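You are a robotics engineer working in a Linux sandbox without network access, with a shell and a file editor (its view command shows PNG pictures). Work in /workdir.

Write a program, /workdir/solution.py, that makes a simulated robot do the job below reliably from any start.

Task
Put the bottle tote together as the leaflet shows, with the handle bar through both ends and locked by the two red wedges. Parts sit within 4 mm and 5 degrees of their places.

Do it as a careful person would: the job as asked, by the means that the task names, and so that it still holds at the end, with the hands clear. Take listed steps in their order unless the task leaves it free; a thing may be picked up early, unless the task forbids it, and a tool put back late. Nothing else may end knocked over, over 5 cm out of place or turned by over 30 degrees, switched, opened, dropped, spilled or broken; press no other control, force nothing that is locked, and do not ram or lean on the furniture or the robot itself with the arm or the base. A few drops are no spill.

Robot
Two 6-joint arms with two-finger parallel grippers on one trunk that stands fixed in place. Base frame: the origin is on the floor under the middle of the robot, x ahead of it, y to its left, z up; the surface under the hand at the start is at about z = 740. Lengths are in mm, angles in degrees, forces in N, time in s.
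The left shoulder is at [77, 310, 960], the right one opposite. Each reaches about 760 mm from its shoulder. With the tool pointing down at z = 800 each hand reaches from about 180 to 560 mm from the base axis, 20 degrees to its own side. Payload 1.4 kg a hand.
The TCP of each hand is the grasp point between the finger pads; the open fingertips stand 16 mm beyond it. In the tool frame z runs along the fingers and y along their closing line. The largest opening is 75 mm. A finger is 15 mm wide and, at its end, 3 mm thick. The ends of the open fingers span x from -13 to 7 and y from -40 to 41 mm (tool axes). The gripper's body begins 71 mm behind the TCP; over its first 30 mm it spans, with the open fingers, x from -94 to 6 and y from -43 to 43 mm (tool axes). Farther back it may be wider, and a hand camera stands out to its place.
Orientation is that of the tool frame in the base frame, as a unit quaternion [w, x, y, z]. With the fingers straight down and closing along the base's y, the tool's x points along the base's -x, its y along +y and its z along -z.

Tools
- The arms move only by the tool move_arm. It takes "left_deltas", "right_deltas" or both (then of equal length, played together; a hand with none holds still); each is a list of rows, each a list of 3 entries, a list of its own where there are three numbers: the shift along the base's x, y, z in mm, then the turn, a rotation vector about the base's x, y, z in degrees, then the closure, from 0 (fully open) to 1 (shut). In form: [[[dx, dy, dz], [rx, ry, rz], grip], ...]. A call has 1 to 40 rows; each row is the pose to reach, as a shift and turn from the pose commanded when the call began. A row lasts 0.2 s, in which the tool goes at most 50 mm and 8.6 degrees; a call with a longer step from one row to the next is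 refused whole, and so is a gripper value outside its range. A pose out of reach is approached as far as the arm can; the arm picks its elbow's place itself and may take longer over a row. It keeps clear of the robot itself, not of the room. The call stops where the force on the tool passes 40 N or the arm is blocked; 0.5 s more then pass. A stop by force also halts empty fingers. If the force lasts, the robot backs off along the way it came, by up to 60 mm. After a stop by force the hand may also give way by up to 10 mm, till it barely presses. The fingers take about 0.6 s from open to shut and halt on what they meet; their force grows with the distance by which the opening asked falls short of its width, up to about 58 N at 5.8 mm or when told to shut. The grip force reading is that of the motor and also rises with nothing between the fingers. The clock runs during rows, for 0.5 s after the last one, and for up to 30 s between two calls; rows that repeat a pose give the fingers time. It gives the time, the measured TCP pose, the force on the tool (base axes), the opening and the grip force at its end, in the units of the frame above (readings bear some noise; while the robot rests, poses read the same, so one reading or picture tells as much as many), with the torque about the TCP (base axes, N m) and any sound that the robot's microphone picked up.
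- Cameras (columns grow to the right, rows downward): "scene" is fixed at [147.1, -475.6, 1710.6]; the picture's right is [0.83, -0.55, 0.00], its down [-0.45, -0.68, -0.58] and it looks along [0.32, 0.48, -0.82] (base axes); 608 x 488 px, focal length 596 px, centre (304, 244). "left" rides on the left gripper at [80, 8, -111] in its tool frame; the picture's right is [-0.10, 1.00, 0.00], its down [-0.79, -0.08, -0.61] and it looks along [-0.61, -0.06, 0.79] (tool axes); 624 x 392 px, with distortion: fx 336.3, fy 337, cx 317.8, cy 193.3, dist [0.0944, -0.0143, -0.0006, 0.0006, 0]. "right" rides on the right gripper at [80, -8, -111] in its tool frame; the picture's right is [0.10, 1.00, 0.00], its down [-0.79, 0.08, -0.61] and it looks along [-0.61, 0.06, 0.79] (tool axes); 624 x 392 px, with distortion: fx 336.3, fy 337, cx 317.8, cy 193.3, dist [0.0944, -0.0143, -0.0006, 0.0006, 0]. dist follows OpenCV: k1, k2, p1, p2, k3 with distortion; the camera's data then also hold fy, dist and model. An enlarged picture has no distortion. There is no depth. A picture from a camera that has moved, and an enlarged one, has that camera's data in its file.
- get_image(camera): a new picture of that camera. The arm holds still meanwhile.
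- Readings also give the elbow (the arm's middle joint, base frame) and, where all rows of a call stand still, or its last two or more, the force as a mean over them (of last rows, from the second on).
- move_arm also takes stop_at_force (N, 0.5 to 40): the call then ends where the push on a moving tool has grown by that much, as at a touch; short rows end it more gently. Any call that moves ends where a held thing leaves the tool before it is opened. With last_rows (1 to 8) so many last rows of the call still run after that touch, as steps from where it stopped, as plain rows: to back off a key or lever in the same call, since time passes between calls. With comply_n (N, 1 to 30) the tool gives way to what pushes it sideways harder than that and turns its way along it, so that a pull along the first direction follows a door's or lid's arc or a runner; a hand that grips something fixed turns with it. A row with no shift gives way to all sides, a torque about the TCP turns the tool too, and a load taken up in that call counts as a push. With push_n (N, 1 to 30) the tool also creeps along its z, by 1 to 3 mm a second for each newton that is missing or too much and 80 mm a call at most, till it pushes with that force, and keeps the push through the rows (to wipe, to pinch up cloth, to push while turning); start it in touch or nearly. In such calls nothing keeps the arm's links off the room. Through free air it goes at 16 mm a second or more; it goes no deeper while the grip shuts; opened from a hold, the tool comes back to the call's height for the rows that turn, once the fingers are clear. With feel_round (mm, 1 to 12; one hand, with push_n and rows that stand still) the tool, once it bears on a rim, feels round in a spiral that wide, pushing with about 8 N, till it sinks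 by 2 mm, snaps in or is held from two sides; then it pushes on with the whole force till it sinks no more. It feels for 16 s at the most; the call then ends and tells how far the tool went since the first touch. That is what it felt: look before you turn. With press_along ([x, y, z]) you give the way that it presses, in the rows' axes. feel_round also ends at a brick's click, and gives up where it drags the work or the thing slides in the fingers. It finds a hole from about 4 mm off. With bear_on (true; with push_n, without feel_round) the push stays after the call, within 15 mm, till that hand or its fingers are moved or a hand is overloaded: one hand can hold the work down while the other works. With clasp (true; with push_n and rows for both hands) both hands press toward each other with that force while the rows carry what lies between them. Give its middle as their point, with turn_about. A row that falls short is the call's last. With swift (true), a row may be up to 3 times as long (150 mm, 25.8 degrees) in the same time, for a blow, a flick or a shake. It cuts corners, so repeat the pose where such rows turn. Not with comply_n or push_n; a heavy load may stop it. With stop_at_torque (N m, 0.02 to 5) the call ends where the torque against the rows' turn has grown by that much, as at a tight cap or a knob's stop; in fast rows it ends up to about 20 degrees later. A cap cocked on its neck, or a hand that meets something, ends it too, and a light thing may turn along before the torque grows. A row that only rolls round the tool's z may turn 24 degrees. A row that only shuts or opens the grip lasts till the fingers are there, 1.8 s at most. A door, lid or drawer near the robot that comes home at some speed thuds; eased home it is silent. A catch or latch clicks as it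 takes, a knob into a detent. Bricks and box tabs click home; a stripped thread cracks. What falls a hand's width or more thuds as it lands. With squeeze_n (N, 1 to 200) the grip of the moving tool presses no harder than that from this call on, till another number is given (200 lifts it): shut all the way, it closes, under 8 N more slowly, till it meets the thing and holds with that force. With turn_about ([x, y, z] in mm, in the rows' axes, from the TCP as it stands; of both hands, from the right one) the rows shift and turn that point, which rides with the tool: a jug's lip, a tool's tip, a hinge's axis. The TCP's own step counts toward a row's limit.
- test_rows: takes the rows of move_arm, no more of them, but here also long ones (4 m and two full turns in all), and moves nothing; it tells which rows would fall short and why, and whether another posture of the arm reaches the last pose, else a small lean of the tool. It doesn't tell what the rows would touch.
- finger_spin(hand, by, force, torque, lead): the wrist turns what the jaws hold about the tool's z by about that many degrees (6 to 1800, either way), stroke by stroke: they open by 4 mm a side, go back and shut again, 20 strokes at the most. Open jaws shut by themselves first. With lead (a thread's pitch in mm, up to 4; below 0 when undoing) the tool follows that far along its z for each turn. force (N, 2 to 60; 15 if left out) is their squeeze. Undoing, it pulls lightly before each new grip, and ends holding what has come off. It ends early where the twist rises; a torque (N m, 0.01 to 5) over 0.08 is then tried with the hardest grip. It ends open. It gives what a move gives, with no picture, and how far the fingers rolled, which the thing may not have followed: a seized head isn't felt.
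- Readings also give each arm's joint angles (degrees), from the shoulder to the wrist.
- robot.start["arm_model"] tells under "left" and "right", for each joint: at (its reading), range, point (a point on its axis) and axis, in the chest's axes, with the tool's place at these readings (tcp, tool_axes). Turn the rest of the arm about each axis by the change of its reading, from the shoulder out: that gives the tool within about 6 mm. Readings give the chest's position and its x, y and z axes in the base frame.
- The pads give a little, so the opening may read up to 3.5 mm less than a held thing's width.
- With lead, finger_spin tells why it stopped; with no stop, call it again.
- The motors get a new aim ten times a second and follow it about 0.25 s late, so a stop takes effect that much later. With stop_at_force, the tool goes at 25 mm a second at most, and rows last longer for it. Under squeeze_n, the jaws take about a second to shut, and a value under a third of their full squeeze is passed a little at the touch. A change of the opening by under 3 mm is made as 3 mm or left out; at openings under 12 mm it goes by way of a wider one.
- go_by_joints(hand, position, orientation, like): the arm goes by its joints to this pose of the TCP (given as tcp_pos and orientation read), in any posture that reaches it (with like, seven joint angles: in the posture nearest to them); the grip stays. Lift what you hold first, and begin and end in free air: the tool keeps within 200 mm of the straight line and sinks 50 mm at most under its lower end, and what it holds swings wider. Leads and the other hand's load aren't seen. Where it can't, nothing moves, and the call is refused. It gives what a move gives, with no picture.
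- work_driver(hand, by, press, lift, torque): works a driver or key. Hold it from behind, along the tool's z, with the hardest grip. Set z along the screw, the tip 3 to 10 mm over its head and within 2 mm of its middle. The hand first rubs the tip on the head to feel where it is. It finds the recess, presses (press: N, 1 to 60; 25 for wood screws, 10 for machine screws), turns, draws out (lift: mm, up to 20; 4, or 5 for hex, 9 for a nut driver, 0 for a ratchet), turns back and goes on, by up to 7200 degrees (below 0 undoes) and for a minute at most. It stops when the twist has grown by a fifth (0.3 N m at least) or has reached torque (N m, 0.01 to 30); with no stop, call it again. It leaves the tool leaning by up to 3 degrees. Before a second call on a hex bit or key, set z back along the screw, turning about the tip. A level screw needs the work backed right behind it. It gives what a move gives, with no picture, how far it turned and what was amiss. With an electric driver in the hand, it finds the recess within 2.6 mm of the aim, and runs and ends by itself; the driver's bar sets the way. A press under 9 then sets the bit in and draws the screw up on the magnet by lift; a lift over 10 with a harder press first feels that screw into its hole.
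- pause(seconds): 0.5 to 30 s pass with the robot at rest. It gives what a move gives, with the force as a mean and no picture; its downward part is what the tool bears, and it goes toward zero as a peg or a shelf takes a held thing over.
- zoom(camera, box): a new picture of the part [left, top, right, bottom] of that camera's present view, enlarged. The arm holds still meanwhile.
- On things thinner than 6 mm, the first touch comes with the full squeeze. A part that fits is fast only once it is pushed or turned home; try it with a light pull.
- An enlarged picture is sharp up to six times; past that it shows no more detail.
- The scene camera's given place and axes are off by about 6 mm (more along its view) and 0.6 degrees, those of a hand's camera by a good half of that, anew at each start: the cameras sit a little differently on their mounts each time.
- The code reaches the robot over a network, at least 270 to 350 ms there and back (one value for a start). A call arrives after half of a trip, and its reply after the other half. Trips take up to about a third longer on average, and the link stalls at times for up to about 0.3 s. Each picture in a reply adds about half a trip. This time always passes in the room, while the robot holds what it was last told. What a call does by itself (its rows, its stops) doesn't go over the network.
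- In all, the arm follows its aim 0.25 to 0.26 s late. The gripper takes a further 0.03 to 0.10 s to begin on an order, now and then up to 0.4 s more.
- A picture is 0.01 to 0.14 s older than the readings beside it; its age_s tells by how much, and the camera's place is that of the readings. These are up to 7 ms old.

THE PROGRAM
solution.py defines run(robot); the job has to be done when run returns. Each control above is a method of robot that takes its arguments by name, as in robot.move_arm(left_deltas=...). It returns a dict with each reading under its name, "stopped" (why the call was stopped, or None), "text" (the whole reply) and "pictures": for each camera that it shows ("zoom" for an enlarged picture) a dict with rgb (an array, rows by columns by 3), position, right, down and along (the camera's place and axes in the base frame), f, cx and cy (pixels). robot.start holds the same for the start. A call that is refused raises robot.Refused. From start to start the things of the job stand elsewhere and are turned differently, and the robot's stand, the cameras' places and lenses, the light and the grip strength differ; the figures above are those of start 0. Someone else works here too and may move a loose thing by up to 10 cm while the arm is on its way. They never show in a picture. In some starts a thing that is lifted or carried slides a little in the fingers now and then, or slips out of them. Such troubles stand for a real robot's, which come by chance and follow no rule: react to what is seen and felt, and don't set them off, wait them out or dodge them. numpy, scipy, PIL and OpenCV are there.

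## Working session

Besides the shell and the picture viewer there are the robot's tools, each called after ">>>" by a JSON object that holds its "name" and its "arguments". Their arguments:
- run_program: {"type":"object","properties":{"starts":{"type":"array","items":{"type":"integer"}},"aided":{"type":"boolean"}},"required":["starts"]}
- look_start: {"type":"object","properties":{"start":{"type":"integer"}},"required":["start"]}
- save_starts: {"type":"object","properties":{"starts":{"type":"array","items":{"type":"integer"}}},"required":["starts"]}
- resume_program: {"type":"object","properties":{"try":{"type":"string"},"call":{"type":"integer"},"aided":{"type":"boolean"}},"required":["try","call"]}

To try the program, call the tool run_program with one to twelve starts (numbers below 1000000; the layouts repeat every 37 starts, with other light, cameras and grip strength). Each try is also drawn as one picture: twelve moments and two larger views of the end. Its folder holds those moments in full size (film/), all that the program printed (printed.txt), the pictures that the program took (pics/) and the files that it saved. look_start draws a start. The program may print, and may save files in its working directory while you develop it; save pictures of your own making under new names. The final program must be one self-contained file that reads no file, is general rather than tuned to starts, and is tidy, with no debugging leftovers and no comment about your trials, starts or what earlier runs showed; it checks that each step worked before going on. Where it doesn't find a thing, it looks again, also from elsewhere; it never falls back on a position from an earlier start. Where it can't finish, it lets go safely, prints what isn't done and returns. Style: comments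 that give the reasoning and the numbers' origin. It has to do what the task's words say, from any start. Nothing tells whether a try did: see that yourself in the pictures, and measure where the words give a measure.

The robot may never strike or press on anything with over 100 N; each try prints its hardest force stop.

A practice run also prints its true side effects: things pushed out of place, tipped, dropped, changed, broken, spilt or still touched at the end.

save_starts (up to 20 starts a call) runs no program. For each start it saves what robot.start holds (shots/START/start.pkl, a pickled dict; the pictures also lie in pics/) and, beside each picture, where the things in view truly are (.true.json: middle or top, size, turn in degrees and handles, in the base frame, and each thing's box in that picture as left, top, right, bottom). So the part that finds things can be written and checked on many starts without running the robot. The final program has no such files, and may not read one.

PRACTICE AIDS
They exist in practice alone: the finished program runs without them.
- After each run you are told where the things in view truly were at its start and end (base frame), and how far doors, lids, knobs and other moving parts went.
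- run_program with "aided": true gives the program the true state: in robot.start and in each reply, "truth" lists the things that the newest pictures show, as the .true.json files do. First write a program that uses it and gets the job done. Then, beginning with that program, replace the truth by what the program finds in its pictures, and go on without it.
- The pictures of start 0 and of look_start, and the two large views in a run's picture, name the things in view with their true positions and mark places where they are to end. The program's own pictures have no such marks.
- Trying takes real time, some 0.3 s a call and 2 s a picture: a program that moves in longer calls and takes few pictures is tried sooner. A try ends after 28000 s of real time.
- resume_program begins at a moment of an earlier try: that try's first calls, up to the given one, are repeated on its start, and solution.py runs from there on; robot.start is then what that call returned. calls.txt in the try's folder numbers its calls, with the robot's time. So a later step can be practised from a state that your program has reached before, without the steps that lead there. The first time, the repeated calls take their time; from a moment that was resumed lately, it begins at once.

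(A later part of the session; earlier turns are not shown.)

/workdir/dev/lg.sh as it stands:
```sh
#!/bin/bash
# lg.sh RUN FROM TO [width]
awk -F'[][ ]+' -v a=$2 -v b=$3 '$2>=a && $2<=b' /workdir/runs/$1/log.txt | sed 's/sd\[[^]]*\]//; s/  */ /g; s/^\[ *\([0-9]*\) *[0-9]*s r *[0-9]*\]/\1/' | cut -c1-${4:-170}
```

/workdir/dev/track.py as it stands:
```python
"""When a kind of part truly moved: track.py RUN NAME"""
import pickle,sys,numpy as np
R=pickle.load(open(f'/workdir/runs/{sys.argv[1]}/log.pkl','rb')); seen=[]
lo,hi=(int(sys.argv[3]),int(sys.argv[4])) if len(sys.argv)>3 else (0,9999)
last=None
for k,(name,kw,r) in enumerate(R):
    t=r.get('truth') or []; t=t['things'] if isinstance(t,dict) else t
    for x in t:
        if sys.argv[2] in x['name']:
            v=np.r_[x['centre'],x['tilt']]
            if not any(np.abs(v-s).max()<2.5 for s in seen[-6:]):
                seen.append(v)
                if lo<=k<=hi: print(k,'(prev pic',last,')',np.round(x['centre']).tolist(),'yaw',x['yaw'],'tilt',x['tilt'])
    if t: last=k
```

```bash
cd /workdir && python3 dev/track.py 019_start39 "short div" 170 345 | head -12; dev/lg.sh 019_start39 174 226 175 | head -36; echo; python3 dev/track.py 019_start50 "wedge" 470 700 | head -20;  dev/lg.sh 019_start50 490 570 150 | grep -v " look" | head -24
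```

```text
174 (prev pic 173 ) [450.0, 240.0, 824.0] yaw 0.0 tilt 0
175 (prev pic 174 ) [476.0, 198.0, 989.0] yaw 1.0 tilt 8
176 (prev pic 175 ) [489.0, 218.0, 776.0] yaw 5.0 tilt 82
199 (prev pic 198 ) [491.0, 218.0, 780.0] yaw 6.0 tilt 90
200 (prev pic 199 ) [498.0, 222.0, 776.0] yaw 0.0 tilt 90
215 (prev pic 214 ) [495.0, 223.0, 777.0] yaw 2.0 tilt 90
216 (prev pic 215 ) [488.0, 224.0, 781.0] yaw 5.0 tilt 90
217 (prev pic 216 ) [485.0, 218.0, 781.0] yaw -4.0 tilt 90
219 (prev pic 218 ) [494.0, 216.0, 776.0] yaw 18.0 tilt 78
220 (prev pic 219 ) [493.0, 216.0, 776.0] yaw 16.0 tilt 82
248 (prev pic 247 ) [490.0, 211.0, 778.0] yaw 30.0 tilt 81
249 (prev pic 248 ) [489.0, 211.0, 777.0] yaw 28.0 tilt 90
174 short divider PUT left short divider cost 2.1 act 0.0 at [29. -0. 48.] z [0.34, 0.0, -0.94] x [-0.9 -0. -0.3] open 24 back 60.0
175 INJECTED DROP of short divider at [ 1.8 146.8 232.3]
177 PRINT the part slipped out of the fingers
179 look l:89/0.75
183 look r:176/0.78
184 spot short divider False 3 [ 1.8 146.8 232.3] yaw 0.7 up [-5.4 6.7] ERR [-12.2 -21.2 211.3] yaw -4.3 truetilt 82
188 look l:92/0.71
192 look r:167/0.74
193 spot short divider True 6 [ 13.9 167.8 21.3] yaw -174.9 up [-5.1 56.5] ERR [-0.1 -0.2 0.3] yaw 0.1 truetilt 82
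193 short divider TAKE left short divider cost 6.3 act 0.0 at [-56. 11. 34.] z [-0.0, -1.0, -0.0] x [ 1. -0. 0.] open 75 back 45.0
197 distrust left 1.5
198 look l:62/0.60 s:102/0.91 | short divider 37/0.71 w0.33 [ 13.9 167.7 21.4] yaw -175.1 up [-4.8 56.8] ERR [-0.1 -0.3 0.4] yaw -0.1 truetilt 82
206 PRINT the fingers shut to 0 mm on a width of 68 mm
206 short divider TAKE left short divider cost 8.3 act 0.0 at [-54. 11. 34.] z [-0.17, -0.98, -0.0] x [ 1. -0.2 0. ] open 75 back 75.0
209 look l:72/0.97 s:119/0.91 | short divider 52/0.88 w0.77 [ 22.9 172.1 21.4] yaw -180.0 up [ 0. 57.3] ERR [-0.1 0.1 0.4] yaw 0.0 truetilt 90
209 PRINT the short divider has moved
209 short divider TAKE left short divider cost 3.7 act 0.0 at [16. 8. 34.] z [-0.5, -0.87, -0.0] x [ 0.9 -0.5 0. ] open 75 back 60.0
212 look l:117/0.95 s:126/0.93 | short divider 53/0.95 w0.91 [ 23.1 172.1 21.1] yaw 180.0 up [ 0. 57.3] ERR [0.1 0.1 0.1] yaw -0.0 truetilt 90
220 PRINT the fingers shut to 0 mm on a width of 68 mm
220 short divider TAKE left short divider cost 3.7 act 0.0 at [20. 5. 34.] z [-0.94, -0.34, -0.0] x [ 0.3 -0.9 0. ] open 75 back 75.0
223 look l:89/0.82 s:150/0.91 | short divider 57/0.85 w0.68 [ 18.4 165.5 20.8] yaw -163.6 up [-16. 54.4] ERR [ 0.4 -0.5 -0.2] yaw 0.4 truetilt 82
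223 PRINT the short divider has moved
223 PRINT there is no grasp that gets the short divider to its place
223 DRAG left short divider [ 7.8 29. 0. ] z [0.12, -0.2, -0.97] cost -4.3

472 (prev pic 471 ) [405.0, 484.0, 840.0] yaw 0.0 tilt 1
473 (prev pic 472 ) [389.0, 317.0, 833.0] yaw 1.0 tilt 25
474 (prev pic 473 ) [426.0, 320.0, 766.0] yaw -4.0 tilt 90
491 (prev pic 490 ) [477.0, 487.0, 840.0] yaw 0.0 tilt 1
492 (prev pic 491 ) [312.0, 129.0, 876.0] yaw -15.0 tilt 30
493 (prev pic 492 ) [342.0, 29.0, 746.0] yaw 177.0 tilt 90
509 (prev pic 508 ) [342.0, 29.0, 770.0] yaw 177.0 tilt 90
510 (prev pic 509 ) [324.0, -66.0, 805.0] yaw 171.0 tilt 63
511 (prev pic 510 ) [471.0, -16.0, 1001.0] yaw -180.0 tilt 1
512 (prev pic 511 ) [426.0, 320.0, 766.0] yaw -3.0 tilt 90
518 (prev pic 517 ) [476.0, -6.0, 972.0] yaw 179.0 tilt 1
523 (prev pic 522 ) [475.0, -6.0, 962.0] yaw 179.0 tilt 0
528 (prev pic 527 ) [475.0, -5.0, 939.0] yaw 180.0 tilt 0
549 (prev pic 548 ) [425.0, 327.0, 766.0] yaw -90.0 tilt 90
490 gripped 10.8 of 12.0 lag [ 0. -0.4 0. 0.4 -0.2 0.2]
491 wedge PUT left wedge 2 cost 1.4 act 0.0 at [-2. -0. 66.] z [0.94, 0.0, -0.34] x [-0.3 0. -0.9] open 28 back 60.0
492 INJECTED DROP of wedge 2 at [-162.8 27.7 120.3]
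494 PRINT the part slipped out of the fingers
500 spot wedge 2 True 3 [-132.9 -71. -8.9] yaw -2.8 up [ 2.8 57.2] ERR [ 0.1 -0. 0.1] yaw 0.2 truetilt 90
500 wedge TAKE right wedge 2 cost 3.5 act 0.0 at [ 0. -14. 43.] z [0.0, 1.0, 0.0] x [ 0. 0. -1.] open 33 back 60.0
508 gripped 21.1 of 22.0 lag [-0. -0.1 0. 0. 0.1 0. ]
509 wedge PUT right wedge 2 cost 3.0 act 0.0 at [ 0. -14. 43.] z [-0.0, 1.0, -0.0] x [ 0. -0. -1.] open 31 back 60.0
512 watcher [-207.8 -32.2 255. ]
517 left 62.6 astray 5.9 mates [ 1.2 -0.2 171. ] [-0.4 -0.1]
518 advance [35] -> left 33.3 astray 0.5
522 left 33.4 astray 0.5 mates [ 1.2 0. 171. ] [-0.5 0. ]
523 advance [32 24] -> left 23.1 astray 0.8
527 left 23.0 astray 0.4 mates [ 1. 0.2 171. ] [-0.5 0. ]
528 advance [-3] -> left -0.2 astray 0.9
532 left 0.2 astray 0.6 mates [ 0.9 0.5 171. ] [-0.6 0.1]
539 PRINT there is no grasp that gets the wedge to its place
539 DRAG left wedge 1 [-58. 15.5 0. ] z [0.16, 0.13, -0.98] cost -5.9
559 spot wedge 1 False 3 [-49. 219.9 11. ] yaw 50.7 up [57.3 -1.7] ERR [ 1. -7.1 0. ] yaw -39.3 truetilt 90
566 spot wedge 1 False 6 [-49. 219.9 11. ] yaw 50.7 up [57.3 -1.7] ERR [ 1. -7.1 0. ] yaw -39.3 truetilt 90
```

```bash
cd /workdir && wc -l src/*.py && cat src/00*.py src/10_geom.py src/15_kit.py
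```

```text
   243 src/10_geom.py
    53 src/15_kit.py
   366 src/20_vision.py
    94 src/25_search.py
    74 src/30_kin.py
   188 src/40_arm.py
   118 src/45_jobs.py
   433 src/50_plan.py
   332 src/60_eyes.py
   485 src/70_work.py
  2386 total
import copy
from collections import Counter
from contextlib import contextmanager, suppress
from functools import cached_property, reduce
from itertools import product, takewhile

import cv2
import numpy as np
from numpy.linalg import inv
from scipy.linalg import block_diag, eigh
from scipy.sparse.csgraph import dijkstra
from scipy.spatial import ConvexHull
from scipy.spatial.transform import Rotation

# ---------------------------------------------------------------------------
# Poses and solids.  Lengths in mm, angles in degrees, poses as 4 x 4 matrices.
# ---------------------------------------------------------------------------

X, Y, Z = np.eye(3)
RANDOM = np.random.default_rng(0)


def unit(v):
    return v / np.maximum(np.linalg.norm(v, axis=-1, keepdims=True), 1e-12)


def pose(at=(0, 0, 0), turn=(0, 0, 0)):
    """A pose from a position and a rotation vector or matrix."""
    T = np.eye(4)
    turn = np.asarray(turn, float)
    T[:3, :3] = turn if turn.ndim == 2 else Rotation.from_rotvec(turn, degrees=True).as_matrix()
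    T[:3, 3] = at
    return T


def apply(T, points):
    return np.asarray(points, float) @ T[:3, :3].T + T[:3, 3]


def turn_of(T):
    return Rotation.from_matrix(T[:3, :3]).as_rotvec(degrees=True)


def moved(T, step, pivot=None):
    """T shifted by step[:3] and turned by step[3:] about pivot (its own origin by default)."""
    pivot = T[:3, 3] if pivot is None else np.asarray(pivot, float)
    return pose(pivot + step[:3], step[3:]) @ pose(-pivot) @ T


def shifted(T, by):
    return pose(by) @ T


def step_between(A, B, pivot=None):
    """The step for which moved(A, step, pivot) is B."""
    pivot = A[:3, 3] if pivot is None else np.asarray(pivot, float)
    D = B @ inv(A)
    return np.r_[apply(D, pivot) - pivot, turn_of(D)]


def between(A, B, count):
    """count evenly spaced poses on the straight way from A to B, B being the last."""
    step = step_between(A, B)
    return [moved(A, step * (k + 1) / count) for k in range(count)]


def box(xs, ys, zs):
    return np.array([(x, y, z) for x in xs for y in ys for z in zs], float)


def slab(outline, thickness):
    """A convex outline in the x-z plane, made into a plate."""
    return np.array([(x, y, z) for x, z in outline for y in (-thickness / 2, thickness / 2)], float)


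def both(*pieces, flip=(-1, 1, 1)):
    """The pieces and their mirror images."""
    return list(pieces) + [piece * flip for piece in pieces]


class Solid:
    """A union of convex pieces, each given by its corners, all of one material."""

    def __init__(self, pieces, material, outlined=True):
        self.pieces, self.material = pieces, material
        self.corners = np.vstack(pieces)
        self.centre = (self.corners.min(0) + self.corners.max(0)) / 2
        self.size = np.ptp(self.corners, axis=0)
        self.radius = np.linalg.norm(self.corners - self.centre, axis=1).max()
        faces = [np.unique(ConvexHull(piece).equations.round(6), axis=0) for piece in pieces]
        # Distances are reckoned from planes; those of a box around each piece keep them fair beyond sharp edges.
        boxes = [np.c_[np.r_[np.eye(3), -np.eye(3)], np.r_[-piece.max(0), piece.min(0)]].round(6) for piece in pieces]
        planes = [np.unique(np.vstack(pair) + 0.0, axis=0) for pair in zip(faces, boxes)]
        most = max(map(len, planes))
        self.planes = np.array([np.vstack([p] + [p[:1]] * (most - len(p))) for p in planes])
        lines = [line for piece, f in zip(pieces, faces) for line in self._hull_edges(piece, f)]
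        self.skin = np.unique(np.vstack([np.linspace(a, b, 2 + int(np.linalg.norm(b - a) / 9))
                                         for a, b, _ in lines]).round(1), axis=0)
        filling = self.centre + self.size * (RANDOM.random((3000, 3)) - 0.5)
        self.filling = filling[self.distance(filling) < -0.5]
        self.weight = self.size.prod() * len(self.filling) / len(filling) * 6e-6  # N, as wood of 0.6 g/cm3
        edges = [run for line in lines for run in self._creases(*line)] if outlined else []
        edges = np.unique(np.reshape(edges, (-1, 3, 3)).round(2), axis=0)
        self.edges, self.mitres = edges[:, :2], edges[:, 2]

    @staticmethod
    def _hull_edges(piece, faces):
        """Each edge's two ends and its mitre: how the edge would shift if both of its faces moved out by 1."""
        on = np.abs(piece @ faces[:, :3].T + faces[:, 3]) < 0.01
        piece, on = piece[on.sum(1) >= 3], on[on.sum(1) >= 3]
        return [[*sorted((piece[i], piece[j]), key=tuple), np.linalg.pinv(faces[on[i] & on[j], :3], 1e-3).sum(1)]
                for i in range(len(piece)) for j in range(i)
                if (on[i] & on[j]).sum() >= 2 and np.abs(piece[i] - piece[j]).max() > 0.01]

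    def _creases(self, a, b, mitre):
        """The stretches of a piece's edge that are edges of the whole solid, not seams in a face."""
        along = unit(b - a)
        u = unit(np.cross(along, (0.3, 0.5, 0.8)))
        angles = np.arange(24)[:, None] * np.pi / 12
        ring = 0.1 * (np.cos(angles) * u + np.sin(angles) * np.cross(along, u))
        stops = np.linspace(a, b, 2 + min(int(np.linalg.norm(b - a) * 2), 230))
        inside = (self.distance(((stops[1:] + stops[:-1]) / 2)[:, None] + ring) < 1e-4).sum(1)
        bounds = np.flatnonzero(np.diff(np.r_[0, ~np.isin(inside, (12, 24)), 0])).reshape(-1, 2)
        return [[*stops[run], mitre * (inside[run.sum() // 2] < 12)]  # a hollow edge has no mitre
                for run in bounds if np.linalg.norm(np.diff(stops[run], axis=0)) > 2]

    def distance(self, points):
        """How far points lie outside (at the least); negative inside."""
        heights = self.planes[..., :3] @ points.reshape(-1, 3).T + self.planes[..., 3:]
        return heights.max(1).min(0).reshape(points.shape[:-1])

    def hit(self, origin, rays):
        """For each ray, the multiple of it at which it enters the solid, and the normal there."""
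        normals = self.planes[..., :3]
        slope = (rays @ normals.reshape(-1, 3).T).reshape(len(rays), *normals.shape[:2]) + 1e-12
        reach = -(normals @ origin + self.planes[..., 3]) / slope
        entries = np.where(slope < 0, reach, -np.inf)
        enter, leave = entries.max(2), np.where(slope > 0, reach, np.inf).min(2)
        enter[(enter >= leave) | (enter <= 0)] = np.inf
        each, piece = np.arange(len(rays)), enter.argmin(1)
        return enter[each, piece], normals[piece, entries[each, piece].argmax(1)]


class Frame:
    """A pose in the world that may ride on another frame, as a held part rides on a hand."""

    def __init__(self, T=np.eye(4), parent=None, pivot=(0, 0, 0)):
        self.parent, self.local, self.pivot = parent, T, np.asarray(pivot, float)

    @property
    def T(self):
        return self.local if self.parent is None else self.parent.T @ self.local

    @T.setter
    def T(self, T):
        self.local = T if self.parent is None else inv(self.parent.T) @ T

    @property
    def centre(self):
        return apply(self.T, self.pivot)

    def ride_on(self, parent):
        T = self.T
        self.parent = parent
        self.T = T

    def rides_on(self, other):
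        return self is other or (self.parent is not None and self.parent.rides_on(other))


class Body(Frame):
    """A solid somewhere in the world."""

    def __init__(self, name, solid, T=np.eye(4), parent=None):
        super().__init__(T, parent, solid.centre)
        self.name, self.solid = name, solid
        self.lost = False  # whether its pose is in doubt, so that it has to be looked for


def cast(origin, rays, bodies):
    """What each ray meets first: depth, index of the body (-1: none) and normal."""
    depth, which, normal = np.full(len(rays), np.inf), np.full(len(rays), -1), np.zeros((len(rays), 3))
    directions = unit(rays)
    for index, body in enumerate(bodies):
        T = body.T
        to_body = apply(T, body.solid.centre) - origin
        near = np.flatnonzero(to_body @ to_body - (directions @ to_body) ** 2 < body.solid.radius ** 2)
        if len(near):
            reach, facing = body.solid.hit((origin - T[:3, 3]) @ T[:3, :3], rays[near] @ T[:3, :3])
            first = reach < depth[near]
            near = near[first]
            depth[near], which[near], normal[near] = reach[first], index, facing[first] @ T[:3, :3].T
    return depth, which, normal


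class Obstacles:
    """Solids at fixed poses, laid out for quick tests of how far other solids stay from them."""

    def __init__(self, placed):
        self.placed = placed
        most = max(solid.planes.shape[1] for solid, _ in placed)
        self.planes = np.concatenate([np.pad(solid.planes, ((0, 0), (0, most - solid.planes.shape[1]), (0, 0)), "edge")
                                      @ inv(T) for solid, T in placed])
        pieces = [apply(T, piece) for solid, T in placed for piece in solid.pieces]
        self.low, self.high = np.array([p.min(0) for p in pieces]), np.array([p.max(0) for p in pieces])
        self.skin = np.vstack([apply(T, solid.skin) for solid, T in placed]).T.copy()

    def gap(self, placed, enough):
        """The least distance of the placed solids from these, counted no farther than enough."""
        least = enough
        for solid, T in placed:
            corners = apply(T, solid.corners)
            low, high = corners.min(0) - least, corners.max(0) + least
            planes = self.planes[((self.low < high) & (self.high > low)).all(1)]
            if len(planes):
                planes = planes @ T
                least = min(least, (planes[..., :3] @ solid.skin.T + planes[..., 3:]).max(1).min())
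                near = self.skin[:, ((self.skin > low[:, None]) & (self.skin < high[:, None])).all(0)]
                if near.size:
                    least = min(least, solid.distance((near.T - T[:3, 3]) @ T[:3, :3]).min())
            if least < -3:
                break
        return least

    CELL, CORNER, CELLS = 3, np.array([-330, -600, -21]), np.array([250, 400, 100])  # a grid over the table

    @cached_property
    def _grid(self):
        grid = np.full(self.CELLS, 9, np.int8)
        for planes, low, high in zip(self.planes, self.low - 9, self.high + 9):
            low, high = (np.clip(np.ceil((end - self.CORNER) / self.CELL), 0, self.CELLS).astype(int) for end in (low, high))
            cells = tuple(map(slice, low, high))
            x, y, z = (start + self.CELL * index for start, index in zip(self.CORNER, np.ogrid[cells]))
            heights = reduce(np.maximum, (a * x + b * y + c * z + d for a, b, c, d in planes))
            grid[cells] = np.minimum(grid[cells], np.clip(heights, -9, 9).round())
        return grid

    def rough_gaps(self, points):
        """The distances of a great many points at once, to half a cell and up to 9 mm."""
        cells = np.clip((points - self.CORNER) / self.CELL + 0.5, 0, self.CELLS - 1).astype(np.int32)
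        return self._grid[cells[..., 0], cells[..., 1], cells[..., 2]]


# ---------------------------------------------------------------------------
# The kit, measured in enlarged pictures.  A part's x runs along it, its y
# through its thickness, and its origin is the middle of its lower edge.  The
# world's origin is on the board under the middle of the tote's floor, with
# axes like the robot's.  Every joint has 1.5 mm of play.
# ---------------------------------------------------------------------------

END = Solid([box((-55, 55), (-6, 6), (0, 8)), box((-85, 85), (-6, 6), (8, 68)),
             box((-62.25, 62.25), (-6, 6), (68, 88)), slab([(-50, 88), (50, 88), (28, 150), (-28, 150)], 12),
             slab([(-28, 174), (28, 174), (28, 179), (20, 187), (-20, 187), (-28, 179)], 12)]
            + both(box((73.75, 85), (-6, 6), (68, 88)), box((11, 28), (-6, 6), (150, 174))), "cherry")
LONG = Solid([box((-87, 87), (-4, 4), (0, 41))] + both(box((4.75, 87), (-4, 4), (41, 76))), "pine")
SHORT = Solid([box((-61.5, 61.5), (-4, 4), (34, 68))] + both(box((4.75, 61.5), (-4, 4), (0, 34))), "pine")
RAIL = Solid([box((-115, 115), (-5, 5), (20, 40)), box((-87.25, 87.25), (-5, 5), (0, 20))]
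             + both(box((100.75, 115), (-5, 5), (0, 20))), "walnut")
BAR = Solid([box((-100, 100), (-10, 10), (0, 22))]
            + both(np.vstack([box((113.5, 125), (-10, 10), (0, 22)), box((128,), (-7, 7), (3, 19))]),
                   *both(box((100, 113.5), (4.25, 10), (0, 22)), flip=(1, -1, 1))), "pine")
WEDGE = Solid([slab([(-11, 30), (11, 30), (11, 60), (7, 64), (-7, 64), (-11, 60)], 12),
               box((-3.5, 3.5), (-6, 6), (0, 30))], "red")
# Notches as their x, the z of their two ends, and their width.
NOTCHES = {LONG: [(0, 41, 76, 9.5)], SHORT: [(0, 0, 34, 9.5)], RAIL: [(x, 0, 20, 13.5) for x in (-94, 94)]}

FLOOR = Solid([box((-85, 85), (-115, 115), (0, 10))]
              + both(box((-55.75, 55.75), (100.75, 115), (10, 18)), flip=(1, -1, 1))
              + both(box((55.75, 85), (-115, 115), (10, 18)), box((4.75, 55.75), (-87.25, 87.25), (10, 18))), "cherry")
BOARD = Solid([box((-105, 195), (-420, 420), (-15, 0))], "board")
TABLE = Solid([box((-330, 430), (-600, 600), (-45, -15))], "table", outlined=False)
# The leaflet's stand and the scrap pan behind the board, drawn large enough to hold them wherever they stand.
PROPS = Solid([np.vstack([box((220, 400), (-135, 355), (-15,)), box((355, 400), (-135, 355), (265,))]),
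               box((210, 320), (-345, -195), (-15, 16))], None, outlined=False)

ALONG_Y = (0, 0, -90)
STORED = {"far end": (END, pose((-15, 255, 0))), "near end": (END, pose((-15, 320, 0))),
          "long divider": (LONG, pose((30, -280, 0), ALONG_Y)), "short divider": (SHORT, pose((-25, 190, 0))),
          "rail 1": (RAIL, pose((-80, -280, 0), ALONG_Y)), "rail 2": (RAIL, pose((-25, -280, 0), ALONG_Y)),
          "bar": (BAR, pose((165, -280, 12), ALONG_Y)),
          "wedge 1": (WEDGE, pose((-70, 385, 3))), "wedge 2": (WEDGE, pose((0, 385, 3)))}


def holder(name):
    """The two strips between which a plate stands."""
    solid, T = STORED[name]
    inner = solid.size[1] / 2 + 1
    return [apply(T, strip) for strip in both(box((-45, 45), (inner, inner + 10), (0, 18)), flip=(1, -1, 1))]


HOLDERS = Solid([strip for name in list(STORED)[:6] for strip in holder(name)]
                + both(box((86, 101), (-60, 60), (0, 12))) + both(box((-50, 50), (116, 131), (0, 12)), flip=(1, -1, 1))
                + [box((143, 187), (y - 6, y + 6), (0, 12)) for y in (-210, -350)]
                + [box((-95, 25), (367, 403), (0, 33))], "oak")

cat: 'src/00*.py': No such file or directory
```

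```bash
cd /workdir && cat src/60_eyes.py
```

```text
# ---------------------------------------------------------------------------
# What the robot knows of its bench, and how it keeps that true.
# ---------------------------------------------------------------------------

BOARD_HEIGHT = 755                                    # the table's 740 mm and the board's 15
PARKED = np.array([62, 0, 0, 80, 0, 0.0])             # of the left arm: swung out beside the table
IN_FINGERS = doubt((2.5, 1, 2.5), (1, 2.5, 1))        # in tool axes: the pads fix a part in three ways only
IN_JOINT = doubt((0.5, 0.5, 0.2), (0.7, 0.5, 0.4))    # a seated part may shift and rock within its play
IN_FRAME = doubt((0.3, 0.3, 0.02), (0.02, 0.02, 0.15))  # the floor has 1 mm of room in its frame
LYING = doubt((3, 3, 1), (2, 2, 2))


def ball(centre, radius):
    return centre + radius * np.vstack([np.eye(3), -np.eye(3)])


class Bench:
    def __init__(self, robot):
        self.robot = robot
        self.floor = Body("floor", FLOOR)
        self.fixtures = [self.floor] + [Body("fixture", solid) for solid in (BOARD, HOLDERS, TABLE, PROPS)]
        self.parts = [Body(name, solid, T) for name, (solid, T) in STORED.items()]
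        self.jobs = leaflet()
        self.trunk = Body("trunk", TRUNK)
        self.arms = [Arm(robot, side, self.trunk.T) for side in SHOULDERS]
        self.robot_bodies = [self.trunk] + self.arms[0].bodies + self.arms[1].bodies
        picture = robot.start["pictures"]["scene"]
        self.scene = Camera("scene", placement(picture), self.trunk, picture)

    @property
    def bodies(self):
        return self.fixtures + [part for part in self.parts if not part.lost]

    @property
    def seated(self):
        return [job.part for job in self.jobs if job.part and not job.part.lost]

    @property
    def holder(self):
        return next((arm for arm in self.arms if arm.load), None)

    def to_seat(self, part, job):
        """The step that would put the part exactly in its place."""
        return min((step_between(part.T, self.floor.T @ seat, part.centre) for seat in job.seats), key=np.linalg.norm)

    def other(self, arm):
        return self.arms[arm is self.arms[0]]

    def obstacles(self, without=None, arm=None):
        """All that stands on the bench; for an arm that is to move, also the other arm and its load."""
        bodies = [self.trunk] + [body for body in self.bodies if body is not without and body.parent is None]
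        if arm:
            other = self.other(arm)
            bodies += other.bodies + [other.load] * (other.load not in (None, without))
        return Obstacles([(body.solid, body.T) for body in bodies])

    # -- moving about ---------------------------------------------------------

    def travel(self, arm, angles, opening=None, margin=Route.MARGIN):
        if leeway(angles) <= 0:
            raise Trouble(f"the {arm.side} arm can't reach there")
        widest = arm.opening if arm.load or opening is None else max(opening, arm.opening)
        obstacles = self.obstacles(arm=arm)
        for share in (1, 0.7, 0.45):
            rows = Route(arm, angles, widest, obstacles, share * margin).rows()
            if rows:
                arm.lag = np.zeros(6)
                return arm.move(rows, opening, rest=2)
        raise Trouble(f"there is no free way for the {arm.side} arm")

    def go_to_first(self, arm, choices, margin):
        """Take an empty hand to the cheapest of some (cost, joint angles) that it can get to; whether it did."""
        for _, angles in sorted(choices, key=lambda choice: choice[0])[:3]:
            with suppress(Trouble):
                self.travel(arm, angles, WIDE_OPEN, margin)
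                return True
        return False

    def parked(self, arm):
        return PARKED * (1 if arm.side == "left" else -1, 1, 1, 1, 1, 1)

    def park(self, arm):
        if not arm.load and np.abs(arm.angles - self.parked(arm)).max() > 5:
            self.travel(arm, self.parked(arm), margin=35)

    # -- looking --------------------------------------------------------------

    def picture(self, camera, around=None):
        """A list of one new view, enlarged to the given points; none if they can't be seen."""
        if around is None:
            picture = self.robot.get_image(camera=camera.name)["pictures"][camera.name]
        else:
            window = camera.window(around)
            if window is None:
                return []
            picture = self.robot.zoom(camera=camera.name, box=window)["pictures"]["zoom"]
        return [View(camera, picture, self.robot_bodies)]

    def place_camera(self, arm, view, steady):
        """Put the hand where its view matches the steady bodies; the covariance of that, or None if it doesn't."""
        start, best = arm.local, (0, arm.local, None, 0)
        for wider in (0, 1.5, 3.5):
            arm.local = start
            fit = Fit([view], self.bodies, {arm: arm.doubt() + doubt(1.6 * wider, 0.4 * wider)}, steady)
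            count, share = fit.support()
            # A wide search finds chance matches too, so it has to do much better.
            if count >= max(1.15 * best[0], 40 if wider else 20) and share >= (0.55 if wider else 0.35):
                best = (count, arm.local, fit.cover, wider)
            if share > 0.7 or fit.sought() < 50:
                break
        _, arm.local, cover, wider = best
        arm.distrust(wider)
        return cover

    def follow(self, part, views, fit):
        """Look farther for a seated part whose edges the fit misses; whether it was found to lean or to have moved."""
        count, share = fit.support([part])
        if share > 0.6 or fit.sought([part]) < 20:
            return False
        before = part.T
        spread = doubt_about(part.T, doubt((1.5, 1.5, 0.8), (5, 0.7, 1)), part.centre)
        found, share = Fit(views, fit.bodies, {part: spread}, [part]).support()
        if found > 1.25 * count + 5 and share > 0.6:
            return True
        part.T = before
        return False

    def look(self, arms, around=None, part=None, spread=None, thorough=False):
        """Take pictures and bring the hands, the tote and a sought part (with its covariance) up to date."""
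        for job in self.jobs:
            if job.part in self.seated:
                # Gravity settles a part on its seat; without this pull the errors of many looks would add up.
                pull = self.to_seat(job.part, job) * (0.2, 0.2, 0.6, 0.2, 0.2, 0.2)
                job.part.T = moved(job.part.T, pull, job.part.centre)
        bodies = self.bodies
        steady = [body for body in bodies if body is not part and body.parent is None]
        expected = {arm: arm.local for arm in arms}
        views, free, placed, sure = [], {}, {}, []
        for arm in arms:
            own = self.picture(arm.camera, around) if around is not None else []
            if not own or not arm.sighted and own[0].f > 1.3 * arm.camera.whole.f:
                own = self.picture(arm.camera) + own
            cover = self.place_camera(arm, own[0], steady)
            free[arm] = arm.doubt()
            placed[arm] = free[arm] if cover is None else 4 * cover
            sure += [arm] * (cover is not None)
            views += own
        if around is not None:
            eye = self.scene.T[:3, 3]
            if (cast(eye, around - eye, self.robot_bodies)[0] > 1).mean() > 0.4:
                views += self.picture(self.scene, around)
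                free[self.scene] = doubt(0.3, 0.02)
        if self.seated:
            free.update({self.floor: IN_FRAME, **{other: IN_JOINT for other in self.seated}})
        if part:
            seek(part, spread, views, bodies, placed, thorough)
            free[part] = spread
        wanted = steady + [part]
        fit = Fit(views, bodies, free, wanted, search=False, expected=expected)
        if sure and any([self.follow(other, views, fit) for other in self.seated if other is not part]):
            fit = Fit(views, bodies, free, wanted, search=False, expected=expected)
        fit.learn_tints()
        for arm in arms:
            if arm in sure or part and self.shown(part, fit):
                arm.learn(fit.doubt_of(arm))
            else:
                arm.refresh()
        if sure:
            for other in self.parts:
                # It should be in plain view and isn't there: it has been knocked or moved.
                other.lost |= other in steady and fit.sought([other]) >= 30 and fit.support([other])[1] < 0.25
        return fit

    def shown(self, part, fit):
        """Whether the fit's pictures bear out that the part is where it is believed to be, and it has room there."""
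        count, share = fit.support([part])
        inside = apply(part.T, part.solid.filling[:200])
        overlap = sum((body.solid.distance(apply(inv(body.T), inside)) < -1).mean() for body in fit.bodies if body is not part)
        return count >= 6 and share >= 0.6 and overlap < 0.2

    def find_board(self):
        """Place the robot and the scene camera relative to the board."""
        given = self.scene.local
        for attempt in range(3):
            self.trunk.T, self.scene.local = np.eye(4), given
            view, = self.picture(self.scene)
            for stand in likely_stands(view, self.bodies, BOARD_HEIGHT):
                self.scene.local, self.trunk.pivot = given, inv(stand)[:3, 3]
                self.stand_at(stand)
                fit = Fit([view], self.bodies, {self.trunk: doubt((12, 12, 2), (0.01, 0.01, 2)), self.scene: doubt(7, 0.6)})
                count, share = fit.support()
                if count >= 60 and share >= 0.4:
                    self.stand_at(self.trunk.T)
                    fit.learn_tints()
                    return
            # The arms may hide the board: raise them and swing them out, further each time.
            for arm in self.arms:
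                out = self.parked(arm) * (1 + attempt / 3, 1, 1, 1, 1, 1) - 15 * np.eye(6)[1]
                raised = np.r_[arm.angles[0], out[1:]]
                arm.move(np.vstack([np.linspace(arm.angles, raised, 12)[1:], np.linspace(raised, out, 20)]))
        raise DeadEnd("the board with the tote's parts isn't to be seen")

    def stand_at(self, T):
        self.trunk.T = T
        for arm in self.arms:
            arm.stand = T
            arm.refresh()

    def overview(self, arm, focus):
        """A picture from well above the focus, from where the arm's errors are least known; a list of one or none."""
        obstacles, choices = self.obstacles(arm=arm), []
        for angles in vantages(arm, focus, (300, 380), steepest=0.6)[:40]:
            with arm.imagined_at(angles):
                news = np.linalg.slogdet(arm.doubt())[1]
                high = arm.T[2, 3] > 130  # above whatever may lie about
            if high and obstacles.gap(arm.shape(angles, WIDE_OPEN), 50) >= 50:
                choices.append((np.linalg.norm((angles - arm.angles) * Arm.LEVERS) / 400 - news, angles))
        if not self.go_to_first(arm, choices, 45):
            return []
        fit = self.look([arm])
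        return [fit.views[0].frozen()] if arm.sighted else []

    def survey(self):
        """Get to know both arms' errors from a few pictures each, and see where every part is."""
        self.find_board()
        views = []
        for arm, side in zip(self.arms, (1, -1)):
            for focus in ((0, 200), (30, 300), (0, 60), (0, 280), (40, 160)):
                views += self.overview(arm, np.array([focus[0], side * focus[1], 20]))
            self.park(arm)
        overhead = [view for y in (-280, 0, 280) for view in self.picture(self.scene, ball(np.array([30, y, 30]), 170))]
        Fit(overhead, self.bodies, {self.scene: doubt(3, 0.2)}).learn_tints()
        views += [view.frozen() for view in overhead]
        Fit(views, self.bodies, {self.floor: doubt((1, 1, 0.1), (0.05, 0.05, 0.4))}, [self.floor])
        # A part that no view can show is taken to be in its holder; it is looked at before it is touched.
        fits = [Fit(views, self.bodies, {part: LYING}, [part]) for part in self.parts]
        for part, fit in zip(self.parts, fits):
            part.lost |= fit.sought() >= 16 and not (self.shown(part, fit) and fit.weakest(part)[1] > 0.5)
        for part in self.parts:
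            if part.lost:
                self.find(part, views)

    def spot(self, part, views):
        """Whether the views show a lost part, where it last was or else where its colour shows.

        It stays lost as long as they leave its distance open, as a far camera does on its own."""
        def guesses():
            yield [last]
            yield likely_poses(part.solid, views, self.bodies)

        def along(T, mm, roll):
            return doubt_about(pose(turn=T[:3, :3]), doubt((2 * mm, mm, mm), (roll, mm / 2, mm / 2)), np.zeros(3))

        bodies, last = self.bodies + [part], part.T
        for poses in guesses():
            rough = []
            for part.T in poses:
                for mm, roll in ((7, 12), (5, 5), (2, 2))[part.T is last:]:
                    fit = Fit(views, bodies, {part: along(part.T, mm, roll)}, [part])
                rough.append((2 * fit.support()[0] - fit.sought(), len(rough), part.T))
            fits = []
            for _, _, part.T in sorted(rough, reverse=True)[:3]:
                fit = seek(part, along(part.T, 2, 2), views, bodies, thorough=True)
                count, share = fit.support()
                # At a part's true pose some 90 % of its edges are found.
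                if share > 0.72 and count >= 10 + part.solid.radius / 6 and self.shown(part, fit):
                    fits.append(fit)
            if fits:
                part.T = best = max(fits, key=lambda fit: fit.score).pose
                part.lost = np.diag(Fit(views, bodies, {part: doubt(15, 15)}, [part], search=False).cover)[:3].max() > 3.5 ** 2
                part.T = best
                return True
        part.T = last
        return False

    def views_of(self, focus):
        """New views of a place on the table from every camera that is free."""
        views = []
        for arm in sorted(self.arms, key=lambda arm: np.linalg.norm(arm.links(arm.angles)[0][:3, 3] - focus)):
            if not arm.load:
                self.park(self.other(arm))
                views += self.overview(arm, focus)
        return views + [view.frozen() for view in self.picture(self.scene, ball(focus, 220))]

    def find(self, part, views=()):
        """Search for a lost part: in the given views, then around where it was last seen, then all over the table."""
        views, places = list(views), [part.centre] * 2 + list(box((0, -160, 130), (0, -300, 300), (0,)))
        for _ in range(len(places) + 3):
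            if views and self.spot(part, views[-14:]):
                places.insert(0, part.centre)
            if not part.lost or not places:
                break
            views += self.views_of(places.pop(0) * (1, 1, 0))
        return not part.lost

    def post_watcher(self, worker, sweep, angles, focus, mates=(), elsewhere=False):
        """Put the free hand where its camera adds the most to what the others see of the worker's load and its mates.

        sweep: the joint angles through which the worker will go; angles: those at which it matters."""
        watcher, part = self.other(worker), worker.load
        sweep = Obstacles([placed for row in sweep for placed in worker.shape(row, WIDE_OPEN / 2)
                           + [(part.solid, worker.links(row)[-1] @ part.local)]])
        frames = [watcher.camera, worker.camera, part, *mates]
        weights = np.r_[np.zeros(12), np.tile(np.diag(doubt(1, 1.3)), 1 + len(mates))]  # a degree is 1.3 mm at a joint

        def news(camera):
            """About every 25 mm of a clear edge is a measurement to 0.2 mm, or to half a pixel of the enlargement."""
            view = copy.copy(camera.whole)
            view.screens = self.robot_bodies
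            marks = Marks(view, self.bodies, self.bodies)
            slopes = marks.slopes(frames) / marks.scale[:, None]
            worth = (np.linalg.norm(marks.span, axis=1) / marks.scale / 25 * np.where(marks.alike, 0.25, 1)
                     * (np.linalg.norm(marks.point - focus, axis=1) < 170) / (0.2 ** 2 + (0.22 / marks.scale) ** 2))
            return slopes.T * worth @ slopes

        obstacles, choices = self.obstacles(), []
        with worker.imagined_at(angles):
            known = inv(block_diag(doubt(2, 0.4), doubt(2, 0.4), doubt(2, 2), *[IN_JOINT] * len(mates))) + news(worker.camera)
            for row in vantages(watcher, focus, (230, 300, 400)):
                shape = watcher.shape(row, WIDE_OPEN)
                if elsewhere and np.linalg.norm(shape[2][1][:3, 3] - watcher.T[:3, 3]) < 110:
                    continue
                if len(choices) < 70 and sweep.gap(shape, 35) >= 35 and obstacles.gap(shape, 30) >= 30:
                    with watcher.imagined_at(row):
                        left = np.diag(inv(known + news(watcher.camera) + news(self.scene))) @ weights
                    choices.append((left, row))
        if self.go_to_first(watcher, choices, 28):
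            return [watcher]
        self.park(watcher)
        return []
```

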